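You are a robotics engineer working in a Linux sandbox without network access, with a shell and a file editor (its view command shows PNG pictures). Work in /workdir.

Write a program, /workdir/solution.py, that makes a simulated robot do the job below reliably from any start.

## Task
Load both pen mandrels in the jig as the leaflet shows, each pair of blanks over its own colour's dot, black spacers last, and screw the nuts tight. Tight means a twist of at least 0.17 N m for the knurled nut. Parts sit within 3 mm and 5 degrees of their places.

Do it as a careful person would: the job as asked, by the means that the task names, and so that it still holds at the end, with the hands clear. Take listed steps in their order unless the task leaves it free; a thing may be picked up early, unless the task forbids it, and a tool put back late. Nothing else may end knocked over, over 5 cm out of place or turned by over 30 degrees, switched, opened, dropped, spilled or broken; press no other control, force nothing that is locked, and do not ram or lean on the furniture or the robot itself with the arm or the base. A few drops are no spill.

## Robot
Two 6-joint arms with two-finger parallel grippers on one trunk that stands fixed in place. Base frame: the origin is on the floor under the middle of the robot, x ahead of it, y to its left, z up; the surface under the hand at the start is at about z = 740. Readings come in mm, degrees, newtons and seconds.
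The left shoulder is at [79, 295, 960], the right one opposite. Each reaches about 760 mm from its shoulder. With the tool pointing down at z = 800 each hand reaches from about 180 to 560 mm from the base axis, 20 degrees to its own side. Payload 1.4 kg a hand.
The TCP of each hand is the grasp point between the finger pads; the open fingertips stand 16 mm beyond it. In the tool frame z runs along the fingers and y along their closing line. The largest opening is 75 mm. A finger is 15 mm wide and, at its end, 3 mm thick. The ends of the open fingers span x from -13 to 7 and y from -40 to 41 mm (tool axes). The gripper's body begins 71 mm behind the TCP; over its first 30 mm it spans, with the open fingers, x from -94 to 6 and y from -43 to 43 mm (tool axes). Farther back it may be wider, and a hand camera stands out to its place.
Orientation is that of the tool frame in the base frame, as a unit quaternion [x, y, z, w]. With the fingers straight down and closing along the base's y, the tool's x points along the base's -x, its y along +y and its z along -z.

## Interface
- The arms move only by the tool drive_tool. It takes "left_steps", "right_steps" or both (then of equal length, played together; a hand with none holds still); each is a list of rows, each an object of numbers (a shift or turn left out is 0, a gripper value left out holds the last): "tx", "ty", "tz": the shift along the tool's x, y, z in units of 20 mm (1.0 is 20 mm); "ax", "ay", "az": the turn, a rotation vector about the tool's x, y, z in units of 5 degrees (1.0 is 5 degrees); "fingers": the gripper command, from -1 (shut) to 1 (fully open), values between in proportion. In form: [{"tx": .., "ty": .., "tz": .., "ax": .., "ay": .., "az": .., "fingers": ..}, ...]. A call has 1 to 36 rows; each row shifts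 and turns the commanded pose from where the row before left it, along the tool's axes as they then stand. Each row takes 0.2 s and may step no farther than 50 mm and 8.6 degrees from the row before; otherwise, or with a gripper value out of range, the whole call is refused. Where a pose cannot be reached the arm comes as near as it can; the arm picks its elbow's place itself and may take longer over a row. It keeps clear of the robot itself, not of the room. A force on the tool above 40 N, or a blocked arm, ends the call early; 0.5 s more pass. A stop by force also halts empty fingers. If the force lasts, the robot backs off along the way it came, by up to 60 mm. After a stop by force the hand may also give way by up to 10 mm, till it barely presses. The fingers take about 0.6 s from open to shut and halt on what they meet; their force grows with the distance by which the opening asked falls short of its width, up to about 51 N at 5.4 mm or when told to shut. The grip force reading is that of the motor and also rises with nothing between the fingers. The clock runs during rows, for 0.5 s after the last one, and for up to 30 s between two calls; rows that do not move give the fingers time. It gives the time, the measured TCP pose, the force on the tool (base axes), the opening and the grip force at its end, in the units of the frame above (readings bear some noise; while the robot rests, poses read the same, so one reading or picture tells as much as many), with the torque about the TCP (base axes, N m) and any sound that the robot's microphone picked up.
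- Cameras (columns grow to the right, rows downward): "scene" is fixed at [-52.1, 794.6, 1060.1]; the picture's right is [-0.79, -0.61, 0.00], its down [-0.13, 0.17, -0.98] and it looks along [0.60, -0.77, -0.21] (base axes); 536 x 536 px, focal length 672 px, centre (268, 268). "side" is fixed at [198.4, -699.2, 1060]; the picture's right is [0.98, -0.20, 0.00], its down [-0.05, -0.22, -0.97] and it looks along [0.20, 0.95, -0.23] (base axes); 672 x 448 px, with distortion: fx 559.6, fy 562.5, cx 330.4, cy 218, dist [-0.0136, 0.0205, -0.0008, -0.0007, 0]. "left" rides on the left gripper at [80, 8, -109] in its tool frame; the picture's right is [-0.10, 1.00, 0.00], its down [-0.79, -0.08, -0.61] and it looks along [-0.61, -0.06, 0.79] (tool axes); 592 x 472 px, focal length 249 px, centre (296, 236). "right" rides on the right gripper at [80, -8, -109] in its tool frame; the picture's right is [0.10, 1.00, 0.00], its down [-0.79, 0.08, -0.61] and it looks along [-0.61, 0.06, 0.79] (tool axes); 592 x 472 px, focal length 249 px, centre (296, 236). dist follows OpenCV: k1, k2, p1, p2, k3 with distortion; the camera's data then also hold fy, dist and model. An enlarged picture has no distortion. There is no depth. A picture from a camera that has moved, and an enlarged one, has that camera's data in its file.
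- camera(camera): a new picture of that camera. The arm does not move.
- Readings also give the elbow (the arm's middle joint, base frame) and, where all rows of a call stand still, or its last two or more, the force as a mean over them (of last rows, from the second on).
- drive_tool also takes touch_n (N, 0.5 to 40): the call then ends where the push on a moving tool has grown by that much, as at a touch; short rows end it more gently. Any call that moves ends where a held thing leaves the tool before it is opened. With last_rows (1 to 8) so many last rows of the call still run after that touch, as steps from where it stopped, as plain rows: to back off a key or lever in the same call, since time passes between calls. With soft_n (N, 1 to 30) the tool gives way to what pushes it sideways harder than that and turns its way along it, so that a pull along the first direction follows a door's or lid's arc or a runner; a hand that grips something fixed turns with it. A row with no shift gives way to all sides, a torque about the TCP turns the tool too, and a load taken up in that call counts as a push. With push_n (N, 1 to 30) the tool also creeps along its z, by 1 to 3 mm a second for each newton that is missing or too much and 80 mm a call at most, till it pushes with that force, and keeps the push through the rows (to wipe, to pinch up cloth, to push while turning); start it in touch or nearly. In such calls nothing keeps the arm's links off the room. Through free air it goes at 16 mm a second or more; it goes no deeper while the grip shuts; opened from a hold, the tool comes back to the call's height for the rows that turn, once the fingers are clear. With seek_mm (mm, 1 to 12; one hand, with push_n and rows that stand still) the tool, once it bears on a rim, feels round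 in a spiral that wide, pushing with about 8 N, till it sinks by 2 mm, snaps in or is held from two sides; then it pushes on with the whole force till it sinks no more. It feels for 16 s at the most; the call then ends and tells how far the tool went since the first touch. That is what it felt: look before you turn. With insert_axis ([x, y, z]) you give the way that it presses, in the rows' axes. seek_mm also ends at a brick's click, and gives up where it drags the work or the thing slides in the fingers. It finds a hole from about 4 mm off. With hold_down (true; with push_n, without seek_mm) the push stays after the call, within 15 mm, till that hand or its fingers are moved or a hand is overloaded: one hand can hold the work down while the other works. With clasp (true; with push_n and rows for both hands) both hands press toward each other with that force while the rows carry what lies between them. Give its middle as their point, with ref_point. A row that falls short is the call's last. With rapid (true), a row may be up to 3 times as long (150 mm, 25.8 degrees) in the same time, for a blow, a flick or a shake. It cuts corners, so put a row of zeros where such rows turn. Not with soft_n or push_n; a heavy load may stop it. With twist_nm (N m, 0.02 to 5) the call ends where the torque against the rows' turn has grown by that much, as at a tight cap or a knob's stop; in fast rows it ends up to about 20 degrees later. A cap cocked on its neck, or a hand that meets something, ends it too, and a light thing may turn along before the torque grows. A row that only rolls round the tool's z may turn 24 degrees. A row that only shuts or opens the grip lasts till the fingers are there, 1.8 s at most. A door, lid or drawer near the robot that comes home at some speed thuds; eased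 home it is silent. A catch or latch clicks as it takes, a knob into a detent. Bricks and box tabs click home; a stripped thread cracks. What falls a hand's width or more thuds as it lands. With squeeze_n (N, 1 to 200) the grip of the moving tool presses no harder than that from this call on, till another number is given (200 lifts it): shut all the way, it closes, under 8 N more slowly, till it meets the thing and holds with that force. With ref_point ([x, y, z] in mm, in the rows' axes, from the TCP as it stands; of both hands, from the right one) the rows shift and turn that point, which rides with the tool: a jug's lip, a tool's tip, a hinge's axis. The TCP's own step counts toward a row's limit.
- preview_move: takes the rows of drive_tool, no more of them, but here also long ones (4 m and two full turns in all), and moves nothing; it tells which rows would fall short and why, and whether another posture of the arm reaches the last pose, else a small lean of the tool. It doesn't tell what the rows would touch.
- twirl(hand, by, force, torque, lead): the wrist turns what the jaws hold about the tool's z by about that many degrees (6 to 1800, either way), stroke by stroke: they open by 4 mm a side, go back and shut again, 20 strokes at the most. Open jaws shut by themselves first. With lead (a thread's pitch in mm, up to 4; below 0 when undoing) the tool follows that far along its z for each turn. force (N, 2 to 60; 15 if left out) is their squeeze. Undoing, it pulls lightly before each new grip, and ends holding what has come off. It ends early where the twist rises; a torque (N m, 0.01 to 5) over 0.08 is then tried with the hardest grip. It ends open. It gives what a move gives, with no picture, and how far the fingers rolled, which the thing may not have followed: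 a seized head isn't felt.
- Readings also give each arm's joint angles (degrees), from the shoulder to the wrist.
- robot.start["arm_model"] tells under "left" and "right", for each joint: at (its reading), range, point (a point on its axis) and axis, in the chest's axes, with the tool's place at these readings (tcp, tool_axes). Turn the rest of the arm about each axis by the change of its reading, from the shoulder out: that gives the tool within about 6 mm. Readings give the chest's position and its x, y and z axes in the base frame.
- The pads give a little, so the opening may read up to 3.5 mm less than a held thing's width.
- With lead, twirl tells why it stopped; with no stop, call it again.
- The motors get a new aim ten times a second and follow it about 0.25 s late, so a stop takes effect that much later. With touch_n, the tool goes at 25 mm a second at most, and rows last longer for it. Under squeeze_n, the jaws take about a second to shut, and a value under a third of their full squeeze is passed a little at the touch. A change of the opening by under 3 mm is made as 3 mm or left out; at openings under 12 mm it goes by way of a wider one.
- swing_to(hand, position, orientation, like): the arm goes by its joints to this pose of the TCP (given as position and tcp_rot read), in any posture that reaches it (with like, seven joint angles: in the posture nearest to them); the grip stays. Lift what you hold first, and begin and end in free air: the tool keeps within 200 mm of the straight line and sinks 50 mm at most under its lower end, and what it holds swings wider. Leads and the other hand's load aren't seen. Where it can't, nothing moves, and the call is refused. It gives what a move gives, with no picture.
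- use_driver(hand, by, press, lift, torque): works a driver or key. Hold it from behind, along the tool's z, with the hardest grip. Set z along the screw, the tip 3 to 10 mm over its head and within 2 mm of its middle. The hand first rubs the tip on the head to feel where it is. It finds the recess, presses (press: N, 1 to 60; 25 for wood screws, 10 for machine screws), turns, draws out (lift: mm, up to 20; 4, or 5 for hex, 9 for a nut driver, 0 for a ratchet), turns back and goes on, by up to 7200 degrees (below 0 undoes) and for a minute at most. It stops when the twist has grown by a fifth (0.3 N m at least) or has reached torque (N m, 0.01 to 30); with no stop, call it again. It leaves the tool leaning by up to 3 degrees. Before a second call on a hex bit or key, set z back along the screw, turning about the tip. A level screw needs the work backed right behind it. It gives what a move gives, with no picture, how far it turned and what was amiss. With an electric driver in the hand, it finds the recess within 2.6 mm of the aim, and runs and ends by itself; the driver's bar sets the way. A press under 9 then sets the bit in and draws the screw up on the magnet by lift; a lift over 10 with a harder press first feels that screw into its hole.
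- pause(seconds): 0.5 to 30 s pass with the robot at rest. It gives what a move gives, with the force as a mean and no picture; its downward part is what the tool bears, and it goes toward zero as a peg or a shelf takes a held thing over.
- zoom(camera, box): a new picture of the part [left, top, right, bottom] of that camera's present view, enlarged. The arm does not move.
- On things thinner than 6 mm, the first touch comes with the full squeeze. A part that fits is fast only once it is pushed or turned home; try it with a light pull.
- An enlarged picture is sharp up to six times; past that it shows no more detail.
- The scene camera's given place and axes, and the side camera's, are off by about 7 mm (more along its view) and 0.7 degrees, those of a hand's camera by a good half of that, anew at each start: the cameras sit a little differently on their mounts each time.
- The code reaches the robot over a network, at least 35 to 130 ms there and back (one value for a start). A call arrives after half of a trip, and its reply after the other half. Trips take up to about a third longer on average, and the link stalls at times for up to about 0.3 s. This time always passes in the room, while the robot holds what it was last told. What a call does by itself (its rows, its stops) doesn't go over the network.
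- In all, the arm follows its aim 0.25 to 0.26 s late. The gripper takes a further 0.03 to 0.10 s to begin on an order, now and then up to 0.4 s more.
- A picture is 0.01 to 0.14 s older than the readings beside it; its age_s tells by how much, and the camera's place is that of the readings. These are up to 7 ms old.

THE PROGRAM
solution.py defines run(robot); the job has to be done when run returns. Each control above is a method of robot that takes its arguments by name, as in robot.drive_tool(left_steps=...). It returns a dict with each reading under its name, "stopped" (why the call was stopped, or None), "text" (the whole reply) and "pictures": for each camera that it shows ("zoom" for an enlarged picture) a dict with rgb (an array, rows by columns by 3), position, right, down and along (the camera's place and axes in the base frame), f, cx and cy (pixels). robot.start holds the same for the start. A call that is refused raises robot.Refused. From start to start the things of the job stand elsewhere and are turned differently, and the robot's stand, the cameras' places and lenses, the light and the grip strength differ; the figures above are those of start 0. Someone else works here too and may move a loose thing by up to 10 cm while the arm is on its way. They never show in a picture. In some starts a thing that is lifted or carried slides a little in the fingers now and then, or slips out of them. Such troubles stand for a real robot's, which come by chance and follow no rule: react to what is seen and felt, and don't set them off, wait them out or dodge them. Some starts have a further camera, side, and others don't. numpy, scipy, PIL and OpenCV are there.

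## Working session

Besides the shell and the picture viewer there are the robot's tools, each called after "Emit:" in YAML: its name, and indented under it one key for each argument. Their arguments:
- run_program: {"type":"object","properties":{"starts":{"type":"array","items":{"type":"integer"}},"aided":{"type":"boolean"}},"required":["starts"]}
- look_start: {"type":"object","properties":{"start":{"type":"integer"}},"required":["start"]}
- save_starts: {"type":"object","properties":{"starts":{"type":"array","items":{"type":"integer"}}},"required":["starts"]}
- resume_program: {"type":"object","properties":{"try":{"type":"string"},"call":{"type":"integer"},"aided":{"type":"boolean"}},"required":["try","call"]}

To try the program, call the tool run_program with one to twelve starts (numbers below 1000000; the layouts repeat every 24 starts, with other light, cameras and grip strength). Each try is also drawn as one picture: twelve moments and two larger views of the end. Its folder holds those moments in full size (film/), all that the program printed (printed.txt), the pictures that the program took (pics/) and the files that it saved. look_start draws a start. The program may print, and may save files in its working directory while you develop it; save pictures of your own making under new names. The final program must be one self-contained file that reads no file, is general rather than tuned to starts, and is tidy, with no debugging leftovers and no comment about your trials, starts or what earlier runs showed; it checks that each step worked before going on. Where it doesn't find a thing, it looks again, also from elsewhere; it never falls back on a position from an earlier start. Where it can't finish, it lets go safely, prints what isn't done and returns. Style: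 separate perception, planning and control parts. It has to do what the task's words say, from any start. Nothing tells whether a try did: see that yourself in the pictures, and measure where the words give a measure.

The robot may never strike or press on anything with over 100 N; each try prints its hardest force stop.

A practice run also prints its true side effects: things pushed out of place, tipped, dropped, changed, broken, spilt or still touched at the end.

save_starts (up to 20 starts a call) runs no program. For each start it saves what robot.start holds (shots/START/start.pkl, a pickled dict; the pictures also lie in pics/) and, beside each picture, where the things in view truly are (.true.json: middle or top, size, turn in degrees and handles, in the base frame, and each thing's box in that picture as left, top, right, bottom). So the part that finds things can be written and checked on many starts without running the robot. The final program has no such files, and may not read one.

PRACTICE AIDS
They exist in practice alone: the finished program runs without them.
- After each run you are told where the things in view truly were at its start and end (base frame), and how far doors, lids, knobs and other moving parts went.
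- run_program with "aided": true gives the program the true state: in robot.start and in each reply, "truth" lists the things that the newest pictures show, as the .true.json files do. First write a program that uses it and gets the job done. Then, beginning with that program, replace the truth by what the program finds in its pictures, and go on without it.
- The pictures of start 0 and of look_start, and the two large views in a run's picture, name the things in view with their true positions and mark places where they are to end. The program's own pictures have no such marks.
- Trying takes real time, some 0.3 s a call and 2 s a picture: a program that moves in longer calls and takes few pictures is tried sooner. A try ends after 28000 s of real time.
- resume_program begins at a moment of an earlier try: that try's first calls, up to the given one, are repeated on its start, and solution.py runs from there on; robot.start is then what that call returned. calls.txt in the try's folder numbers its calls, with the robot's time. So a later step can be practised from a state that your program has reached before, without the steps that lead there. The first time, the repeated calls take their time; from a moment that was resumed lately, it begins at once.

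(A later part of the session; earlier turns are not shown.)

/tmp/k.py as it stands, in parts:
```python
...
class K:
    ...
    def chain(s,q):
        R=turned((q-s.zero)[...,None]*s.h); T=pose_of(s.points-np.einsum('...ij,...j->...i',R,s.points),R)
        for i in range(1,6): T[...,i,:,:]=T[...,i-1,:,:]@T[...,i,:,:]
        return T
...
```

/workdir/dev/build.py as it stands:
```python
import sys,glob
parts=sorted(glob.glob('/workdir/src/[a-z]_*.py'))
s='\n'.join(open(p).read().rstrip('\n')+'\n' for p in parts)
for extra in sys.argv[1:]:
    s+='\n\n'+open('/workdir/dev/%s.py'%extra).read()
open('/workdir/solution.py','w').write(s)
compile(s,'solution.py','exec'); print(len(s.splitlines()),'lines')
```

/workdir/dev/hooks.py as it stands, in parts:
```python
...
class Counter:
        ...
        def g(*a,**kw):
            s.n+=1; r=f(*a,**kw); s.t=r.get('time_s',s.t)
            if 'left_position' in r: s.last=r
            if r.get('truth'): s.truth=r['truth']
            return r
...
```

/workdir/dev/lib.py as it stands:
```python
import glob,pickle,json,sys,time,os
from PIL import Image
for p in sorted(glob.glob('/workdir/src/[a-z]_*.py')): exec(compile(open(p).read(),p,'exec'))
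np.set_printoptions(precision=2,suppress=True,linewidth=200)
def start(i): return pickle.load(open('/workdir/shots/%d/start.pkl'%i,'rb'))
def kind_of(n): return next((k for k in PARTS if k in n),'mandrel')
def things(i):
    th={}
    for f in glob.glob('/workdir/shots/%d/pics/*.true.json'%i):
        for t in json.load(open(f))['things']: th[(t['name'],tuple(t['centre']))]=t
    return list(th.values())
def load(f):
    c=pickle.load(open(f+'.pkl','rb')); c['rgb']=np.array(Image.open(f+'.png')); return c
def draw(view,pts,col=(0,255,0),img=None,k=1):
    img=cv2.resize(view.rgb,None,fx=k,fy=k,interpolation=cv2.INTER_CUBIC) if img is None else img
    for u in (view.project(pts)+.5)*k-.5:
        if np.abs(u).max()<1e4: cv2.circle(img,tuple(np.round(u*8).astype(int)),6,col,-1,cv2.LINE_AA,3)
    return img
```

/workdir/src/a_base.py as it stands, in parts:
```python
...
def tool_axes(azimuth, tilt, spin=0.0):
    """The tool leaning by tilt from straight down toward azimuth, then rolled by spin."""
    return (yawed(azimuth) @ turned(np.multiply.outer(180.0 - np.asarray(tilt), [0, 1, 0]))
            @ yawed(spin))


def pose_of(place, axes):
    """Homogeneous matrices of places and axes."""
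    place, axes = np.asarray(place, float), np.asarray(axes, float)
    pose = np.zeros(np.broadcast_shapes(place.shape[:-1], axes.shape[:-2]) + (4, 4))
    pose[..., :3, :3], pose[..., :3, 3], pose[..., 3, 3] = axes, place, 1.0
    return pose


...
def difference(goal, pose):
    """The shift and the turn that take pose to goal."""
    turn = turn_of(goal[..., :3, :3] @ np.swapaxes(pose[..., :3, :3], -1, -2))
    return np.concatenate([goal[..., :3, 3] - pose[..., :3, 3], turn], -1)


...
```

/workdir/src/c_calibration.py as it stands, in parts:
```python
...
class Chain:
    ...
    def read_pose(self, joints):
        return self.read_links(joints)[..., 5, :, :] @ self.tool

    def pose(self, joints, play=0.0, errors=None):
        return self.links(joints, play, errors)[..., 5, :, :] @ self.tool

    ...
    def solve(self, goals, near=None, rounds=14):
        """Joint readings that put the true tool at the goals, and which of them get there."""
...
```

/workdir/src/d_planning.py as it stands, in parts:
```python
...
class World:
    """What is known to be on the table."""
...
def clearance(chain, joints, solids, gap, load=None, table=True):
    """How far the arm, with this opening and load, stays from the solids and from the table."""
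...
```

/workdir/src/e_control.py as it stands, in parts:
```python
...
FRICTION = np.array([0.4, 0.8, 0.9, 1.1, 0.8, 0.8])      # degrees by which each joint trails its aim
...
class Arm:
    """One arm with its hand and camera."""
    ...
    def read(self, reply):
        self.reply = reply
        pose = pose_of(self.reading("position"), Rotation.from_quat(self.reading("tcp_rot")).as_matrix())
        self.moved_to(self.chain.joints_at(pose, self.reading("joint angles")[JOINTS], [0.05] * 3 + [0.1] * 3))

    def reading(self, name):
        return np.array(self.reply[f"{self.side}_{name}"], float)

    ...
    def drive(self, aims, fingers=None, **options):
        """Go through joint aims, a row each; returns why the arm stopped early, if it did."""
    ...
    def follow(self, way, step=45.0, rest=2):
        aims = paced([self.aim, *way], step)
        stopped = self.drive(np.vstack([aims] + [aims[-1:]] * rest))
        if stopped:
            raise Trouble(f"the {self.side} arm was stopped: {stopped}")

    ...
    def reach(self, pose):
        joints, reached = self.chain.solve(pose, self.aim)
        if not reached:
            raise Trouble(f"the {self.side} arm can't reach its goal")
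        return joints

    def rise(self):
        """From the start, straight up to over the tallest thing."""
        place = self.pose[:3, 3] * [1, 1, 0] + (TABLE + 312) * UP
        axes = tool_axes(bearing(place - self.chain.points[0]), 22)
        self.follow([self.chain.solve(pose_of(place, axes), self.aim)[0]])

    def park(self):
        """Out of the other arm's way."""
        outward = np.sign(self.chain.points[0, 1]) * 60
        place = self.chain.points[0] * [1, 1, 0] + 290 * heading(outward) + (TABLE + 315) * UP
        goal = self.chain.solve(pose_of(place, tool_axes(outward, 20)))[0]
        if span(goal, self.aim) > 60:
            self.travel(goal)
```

```bash
cd /workdir; cat > /tmp/t.py <<'E'
exec(open('/workdir/dev/lib.py').read())
for d in sys.argv[1:]:
  L=pickle.load(open(d+'/log.pkl','rb'))
  for side in ('left','right'):
    for ip in range(6):
        X=[l for l in L if l[:2]==(side,ip)]
        if not X: continue
        e=np.array([l[3]-l[4] for l in X if l[2]=='ramp']); print(side[0],ip,'load',X[0][5][1:5],'centre',e.mean(0),'half',np.abs(e[::2].mean(0)-e[1::2].mean(0))/2)
    P=[l for l in L if l[0]==side and l[2]=='pulse']; A=np.array([l[5] for l in P]); G=np.array([l[4]-l[3] for l in P])
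    for j in range(6):
        a=np.abs(A[:,j])-FRICTION[j]; g=G[:,j]*np.sign(A[:,j])
        print('   j%d idle %.2f'%(j,G[A[:,j]==0,j].std()),*['| %.2f+-%.2f'%(g[s].mean(),g[s].std()) for s in [(a>x)&(a<x+.34) for x in np.arange(.3,1.9,.34)]])
E
python3 /tmp/t.py runs/015_*
```

```text
l 0 load [5.39 5.44 0.66 0.01] centre [ 0.04  0.02 -0.35  0.01 -0.04  0.06] half [0.3  1.04 1.   0.99 0.57 0.69]
l 1 load [8.49 5.85 1.04 0.01] centre [ 0.14 -0.13 -0.31  0.1   0.11  0.1 ] half [0.34 1.33 0.89 1.06 0.58 0.61]
l 2 load [11.26  6.2   1.39  0.  ] centre [ 0.04 -0.52 -0.09 -0.06  0.08  0.11] half [0.36 1.59 0.79 1.14 0.64 0.69]
l 3 load [8.66 6.3  1.67 0.  ] centre [ 0.32 -0.49  0.05  0.06  0.24  0.13] half [0.42 1.36 1.12 1.22 0.67 0.62]
l 4 load [3.71 5.31 1.16 0.01] centre [ 1.85 -0.16 -0.08  2.57  0.67  0.77] half [0.11 0.37 0.7  0.43 0.4  0.4 ]
l 5 load [7.03 5.28 1.26 0.01] centre [ 1.39 -0.41  0.99  0.55  1.01  0.73] half [0.52 1.25 1.25 1.5  0.87 0.57]
   j0 idle 0.10 | 0.02+-0.07 | 0.03+-0.15 | 0.11+-0.15 | 0.40+-0.19 | 0.33+-0.28
   j1 idle 0.04 | -0.00+-0.04 | 0.05+-0.08 | 0.07+-0.12 | 0.06+-0.13 | 0.22+-0.28
   j2 idle 0.11 | 0.08+-0.14 | 0.11+-0.22 | 0.24+-0.28 | 0.45+-0.40 | 0.70+-0.54
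   j3 idle 0.04 | 0.05+-0.06 | 0.13+-0.18 | 0.22+-0.24 | 0.37+-0.24 | 0.53+-0.26
   j4 idle 0.07 | 0.09+-0.13 | 0.13+-0.10 | 0.29+-0.18 | 0.47+-0.32 | 0.50+-0.26
   j5 idle 0.06 | 0.07+-0.07 | 0.23+-0.12 | 0.32+-0.20 | 0.41+-0.24 | 0.45+-0.38
r 0 load [5.39 5.44 0.66 0.01] centre [-0.01 -0.09 -0.21 -0.    0.01 -0.06] half [0.62 0.9  0.99 0.91 0.75 0.77]
r 1 load [8.49 5.85 1.04 0.  ] centre [ 0.23 -0.24 -0.22  0.08  0.08  0.12] half [0.54 1.28 0.97 0.93 0.72 0.56]
r 2 load [11.27  6.2   1.39  0.  ] centre [ 0.17 -0.29 -0.11 -0.02  0.01 -0.01] half [0.48 1.45 0.96 1.12 0.59 0.72]
r 3 load [8.67 6.3  1.67 0.  ] centre [ 0.19 -0.29 -0.18  0.18  0.07  0.04] half [0.44 1.32 1.19 1.26 0.57 0.63]
r 4 load [3.71 5.31 1.16 0.01] centre [ 1.82 -0.81  0.53  2.14  0.45  0.71] half [0.01 0.39 0.5  0.01 0.09 0.1 ]
r 5 load [7.03 5.28 1.26 0.01] centre [ 1.32 -0.16  0.49  1.49  0.65  0.86] half [0.47 1.41 1.1  1.05 0.64 0.61]
   j0 idle 0.09 | 0.04+-0.13 | 0.16+-0.12 | 0.20+-0.17 | 0.24+-0.19 | 0.45+-0.20
   j1 idle 0.05 | 0.00+-0.04 | 0.05+-0.14 | 0.14+-0.24 | 0.10+-0.16 | 0.21+-0.28
   j2 idle 0.13 | 0.03+-0.14 | 0.10+-0.17 | 0.25+-0.44 | 0.47+-0.48 | 0.35+-0.44
   j3 idle 0.12 | 0.11+-0.24 | 0.22+-0.19 | 0.34+-0.26 | 0.40+-0.30 | 0.46+-0.31
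   j4 idle 0.07 | 0.03+-0.15 | 0.19+-0.23 | 0.23+-0.20 | 0.39+-0.29 | 0.52+-0.22
   j5 idle 0.05 | 0.10+-0.09 | 0.21+-0.13 | 0.33+-0.17 | 0.49+-0.20 | 0.60+-0.12
l 0 load [5.39 5.44 0.66 0.01] centre [ 0.19 -0.09 -0.46  0.11  0.01  0.14] half [0.51 0.94 1.07 0.96 0.67 0.73]
l 1 load [8.49 5.85 1.04 0.  ] centre [ 0.13 -0.19 -0.58  0.27 -0.03  0.01] half [0.43 1.44 1.17 1.22 0.62 0.59]
l 2 load [11.26  6.2   1.39  0.  ] centre [ 0.09 -0.27 -0.52  0.32  0.06  0.  ] half [0.44 1.11 1.62 1.6  0.55 0.6 ]
l 3 load [8.67 6.3  1.67 0.  ] centre [ 0.25 -0.55 -0.1   0.1   0.18 -0.03] half [0.46 1.4  1.16 1.32 0.69 0.73]
l 4 load [3.71 5.31 1.16 0.01] centre [ 1.74 -0.98  0.4   2.72  0.39  0.5 ] half [0.08 0.51 0.74 0.18 0.14 0.21]
l 5 load [7.03 5.28 1.26 0.  ] centre [ 1.35 -0.23  1.18  0.8  -0.04  0.34] half [0.46 1.25 1.04 1.11 0.67 0.68]
   j0 idle 0.08 | 0.06+-0.11 | 0.07+-0.10 | 0.16+-0.16 | 0.36+-0.13 | 0.33+-0.20
   j1 idle 0.03 | -0.00+-0.03 | 0.01+-0.06 | 0.04+-0.09 | 0.09+-0.17 | 0.19+-0.21
   j2 idle 0.08 | 0.01+-0.06 | 0.08+-0.19 | 0.10+-0.15 | 0.31+-0.34 | 0.41+-0.36
   j3 idle 0.14 | 0.07+-0.09 | 0.11+-0.17 | 0.24+-0.22 | 0.33+-0.23 | 0.37+-0.20
   j4 idle 0.06 | 0.12+-0.13 | 0.15+-0.12 | 0.28+-0.16 | 0.45+-0.32 | 0.49+-0.18
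   j5 idle 0.04 | 0.07+-0.07 | 0.21+-0.10 | 0.29+-0.19 | 0.47+-0.18 | 0.49+-0.30
r 0 load [5.39 5.44 0.66 0.01] centre [ 0.02  0.01 -0.37  0.11 -0.03 -0.03] half [0.41 1.07 1.12 0.86 0.68 0.67]
r 1 load [8.49 5.85 1.04 0.01] centre [ 0.32 -0.47  0.17 -0.03  0.08  0.19] half [0.42 1.45 1.09 0.87 0.84 0.67]
r 2 load [11.26  6.2   1.39  0.  ] centre [ 0.23 -0.23  0.01 -0.04 -0.02  0.15] half [0.36 1.42 0.68 0.78 0.75 0.7 ]
r 3 load [8.67 6.3  1.67 0.  ] centre [ 0.37 -0.39  0.25 -0.27  0.18  0.13] half [0.43 1.5  1.27 1.15 0.83 0.79]
r 4 load [3.71 5.31 1.15 0.01] centre [ 1.85 -0.34  0.5   1.56  0.6   1.09] half [0.02 0.45 0.61 0.07 0.31 0.05]
r 5 load [7.03 5.28 1.26 0.01] centre [ 1.46 -0.3   0.94  0.05  0.46  0.68] half [0.44 1.23 1.02 0.91 0.7  0.73]
   j0 idle 0.08 | -0.00+-0.08 | 0.18+-0.23 | 0.21+-0.13 | 0.30+-0.11 | 0.29+-0.16
   j1 idle 0.04 | 0.02+-0.03 | 0.06+-0.18 | 0.05+-0.14 | 0.12+-0.19 | 0.26+-0.26
   j2 idle 0.20 | 0.04+-0.08 | 0.04+-0.09 | 0.17+-0.30 | 0.22+-0.34 | 0.44+-0.43
   j3 idle 0.10 | 0.14+-0.20 | 0.28+-0.28 | 0.24+-0.20 | 0.38+-0.27 | 0.46+-0.38
   j4 idle 0.07 | 0.06+-0.05 | 0.16+-0.19 | 0.19+-0.18 | 0.35+-0.20 | 0.55+-0.18
   j5 idle 0.05 | 0.08+-0.12 | 0.12+-0.11 | 0.32+-0.20 | 0.38+-0.14 | 0.47+-0.21
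```

```bash
cd /workdir; cat > dev/x_sync.py <<'E'
def run(robot):
    robot=Counter(robot); W=World(); arms=[Arm(robot,s,W) for s in ('left','right')]
    for a in arms: a.rise()
    arms[1].park(); arm=arms[0]; base=arm.chain.points[0]*[1,1,0]
    def centre(tag):
        q=arm.aim; e=[]
        for sg in (1,-1):
            d=sg*2.5*np.array([1,1,-1,1,1,1]); arm.drive([q+d]*2+list(np.linspace(q+d,q,8))+[q]*3); e.append(q-arm.joints)
        print(tag,'centre',np.mean(e,0))
    def head(): return ' | '.join(l for l in arm.reply['text'].split('\n') if not l.startswith(('left_','right_','chest','time_s')))[:600]
    P=lambda x,y,z,az,t: pose_of([x,y,z],tool_axes(az,t))
    home=arm.reach(P(330,100,930,-35,45)); arm.follow([home]); centre('fresh'); print(head())
    def preview(T):
        q,ok=arm.chain.solve(T,arm.aim); keep=(arm.command,arm.aim,arm.joints,arm.play); s,t=np.split(difference(arm.chain.read_pose(q),arm.command),2); R=arm.command[:3,:3]
        r=robot.preview_move(left_steps=[dict(zip(("tx","ty","tz","ax","ay","az"),np.r_[s@R/20,t@R/5].tolist()))]); return q,ok,r
    n=0
    for y,z,az in ((100,752,-35),(100,800,-35),(0,752,-60),(-150,752,-70),(100,850,-35),(200,752,-20)):
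        out=[]
        for x in range(340,190,-15):
            q,ok,r=preview(P(x,y,z,az,45)); c=clearance(arm.chain,q[None],W.STAND,25,table=False)[0]
            if n==0: print({k:v for k,v in r.items() if k!='pictures'}); n=1; good=r['text']
            if ok and r['text']!=good and n==1: print(r['text']); n=2
            out.append('%d:%.0f%s'%(x,c,'' if r['text']==good else '!') if ok else '-')
        print(y,z,az,*out)
    arm.follow([arm.chain.solve(P(187,28,870,-65,40),arm.aim)[0]]); print('short',head(),{k:v for k,v in arm.reply.items() if not k.startswith(('left_','right_','chest','text','pictures'))}); arm.follow([home]); centre('after short')
    def swing():
        T=arm.chain.read_pose(arm.joints); t=robot.t; q=arm.joints
        arm.read(robot.swing_to(hand='left',position=T[:3,3].tolist(),orientation=Rotation.from_matrix(T[:3,:3]).as_quat().tolist())); arm.command=T; arm.aim=q; print('swing %.1f s'%(robot.t-t),arm.joints-q,head())
    swing(); centre('after swing')
    a=arm.reach(P(420,10,800,-35,45)); arm.follow([arm.reach(P(420,10,900,-35,45))]); arm.follow([arm.reach(P(490,0,860,-35,45))]); b=arm.reach(P(490,0,780,-35,45)); a=arm.aim
    print(arm.drive(np.linspace(a,b,20),touch_n=4),head(),arm.pose[:3,3],arm.reading('wrist_force')); q=arm.joints
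    arm.drive([b]*4); print('hold',arm.joints-q,arm.reading('mean force'))
    arm.command=arm.chain.read_pose(q); arm.aim=q; arm.follow([a]); centre('after touch, rebased')
E
python3 dev/build.py hooks x_sync; python3 - <<'E'
exec(open('/workdir/dev/lib.py').read())
print([t['centre'] for t in things(1) if t['centre'][0]>400 and abs(t['centre'][1])<130])
E
```

```text
1538 lines
[[405.0, -113.0, 745.0], [593.0, 15.0, 765.0], [404.0, -44.0, 746.0], [405.0, 56.0, 765.0], [578.0, -23.0, 745.0]]
```

Emit:
run_program:
  starts: [1]

```text
start 1: the program ran to its end; ended at 63 s after 80 calls; force stops 0; side effects: none; picture: runs/016_start1/film.png
truly, at the start (base frame, mm): pen mandrel middle [486.0, 250.0, 871.0], turned -90.0 degrees; steel bushing middle [405.0, -113.0, 745.0], turned -97.0 degrees; purple pen blank middle [593.0, 15.0, 765.0], turned -11.0 degrees; brass bushing middle [404.0, -44.0, 746.0], turned -16.0 degrees; purple pen blank middle [385.0, 220.0, 765.0], turned -44.0 degrees; steel bushing middle [393.0, 95.0, 745.0], turned 90.0 degrees; black spacer middle [444.0, -259.0, 748.0], turned 51.0 degrees; pen mandrel middle [554.0, 250.0, 871.0], turned -90.0 degrees; steel bushing middle [303.0, -62.0, 745.0], turned -12.0 degrees; yellow pen blank middle [443.0, -153.0, 765.0], turned 100.0 degrees; brass bushing middle [344.0, -154.0, 746.0], turned -154.0 degrees; yellow pen blank middle [405.0, 56.0, 765.0], turned -41.0 degrees; steel bushing middle [578.0, -23.0, 745.0], turned -145.0 degrees; black spacer middle [386.0, -186.0, 748.0], turned 126.0 degrees; knurled nut middle [435.0, -208.0, 745.0], turned -114.0 degrees; knurled nut middle [281.0, -286.0, 745.0], turned 158.0 degrees
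truly, at the end (base frame, mm): pen mandrel middle [486.0, 250.0, 871.0], turned -90.0 degrees; steel bushing middle [405.0, -113.0, 745.0], turned -97.0 degrees; purple pen blank middle [593.0, 15.0, 765.0], turned -11.0 degrees; brass bushing middle [404.0, -44.0, 746.0], turned -16.0 degrees; purple pen blank middle [385.0, 220.0, 765.0], turned -44.0 degrees; steel bushing middle [393.0, 95.0, 745.0], turned 90.0 degrees; black spacer middle [444.0, -259.0, 748.0], turned 51.0 degrees; pen mandrel middle [554.0, 250.0, 871.0], turned -90.0 degrees; steel bushing middle [303.0, -62.0, 745.0], turned -12.0 degrees; yellow pen blank middle [443.0, -153.0, 765.0], turned 100.0 degrees; brass bushing middle [344.0, -154.0, 746.0], turned -154.0 degrees; yellow pen blank middle [405.0, 56.0, 765.0], turned -41.0 degrees; steel bushing middle [578.0, -23.0, 745.0], turned -145.0 degrees; black spacer middle [386.0, -186.0, 748.0], turned 126.0 degrees; knurled nut middle [435.0, -208.0, 745.0], turned -114.0 degrees; knurled nut middle [281.0, -286.0, 745.0], turned 158.0 degrees
fresh centre [ 0.15 -0.3   0.06 -0.24  0.19  0.17]
left joints allow a turn about the tool's z of: [120.0, -120.0]
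{'stopped': None, 'text': 'every row is in reach', 'every row is in reach': ''}
left hand would fall short: row 1 (row 1: the arm would meet the robot's body; short by 54.0 mm and 0.0 degrees; another posture of the arm reaches the last pose)
100 752 -35 340:12 325:12 310:12 295:1 280:-14! 265:-26! 250:-32! 235:-36! 220:-50! -
100 800 -35 340:46 325:31 310:16 295:1 280:-14! 265:-29! 250:-44! 235:-50! 220:-50! 205:-50!
0 752 -60 340:12 325:12 310:12 295:12 280:12 265:12 250:4 235:-11! 220:-26! 205:-34!
-150 752 -70 340:12 325:12 310:12 295:12 280:12 265:12 250:12 235:5! 220:-10! 205:-25!
100 850 -35 340:49 325:35 310:22 295:10 280:2 265:0 250:0 235:0 220:0 205:0!
200 752 -20 340:12 325:12 310:-3! - - - - - - -
short left hand out of reach, approached as far as the arm can: row 8 (row 8: the arm would meet the robot's body; short by 6.0 mm and 1.0 degrees) | left joints allow a turn about the tool's z of: [0.0, -100.0] {'stopped': None, 'time_s': 27.3, 'left hand out of reach, approached as far as the arm can': "row 8 (row 8: the arm would meet the robot's body; short by 6.0 mm and 1.0 degrees)", "left joints allow a turn about the tool's z of": [0.0, -100.0]}
after short centre [ 2.35 -0.22  0.81 -0.81  0.18 -0.12]
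swing 0.8 s [-0.03 -0.06  0.1  -0.12  0.02 -0.02] 
after swing centre [ 0.09  0.   -0.29  0.03  0.1   0.05]
stopped in row 16 (left hand): the force on the tool changed by as much as was asked; the commanded pose now lies on the row's line, as far along as the tool got left joints allow a turn about the tool's z of: [120.0, -120.0] | stopped in row 16 (left hand): the force on the tool changed by as much as was asked; the commanded pose now lies on the row's line, as far along as the tool got [493.53  -5.87 823.58] [-2.6  0.5  4.1]
hold [-0.   -0.01  0.    0.01 -0.   -0.  ] [-1.48  0.38  1.9 ]
after touch, rebased centre [-0.02 -0.6  -0.07 -0.32  0.05 -0.09]
```

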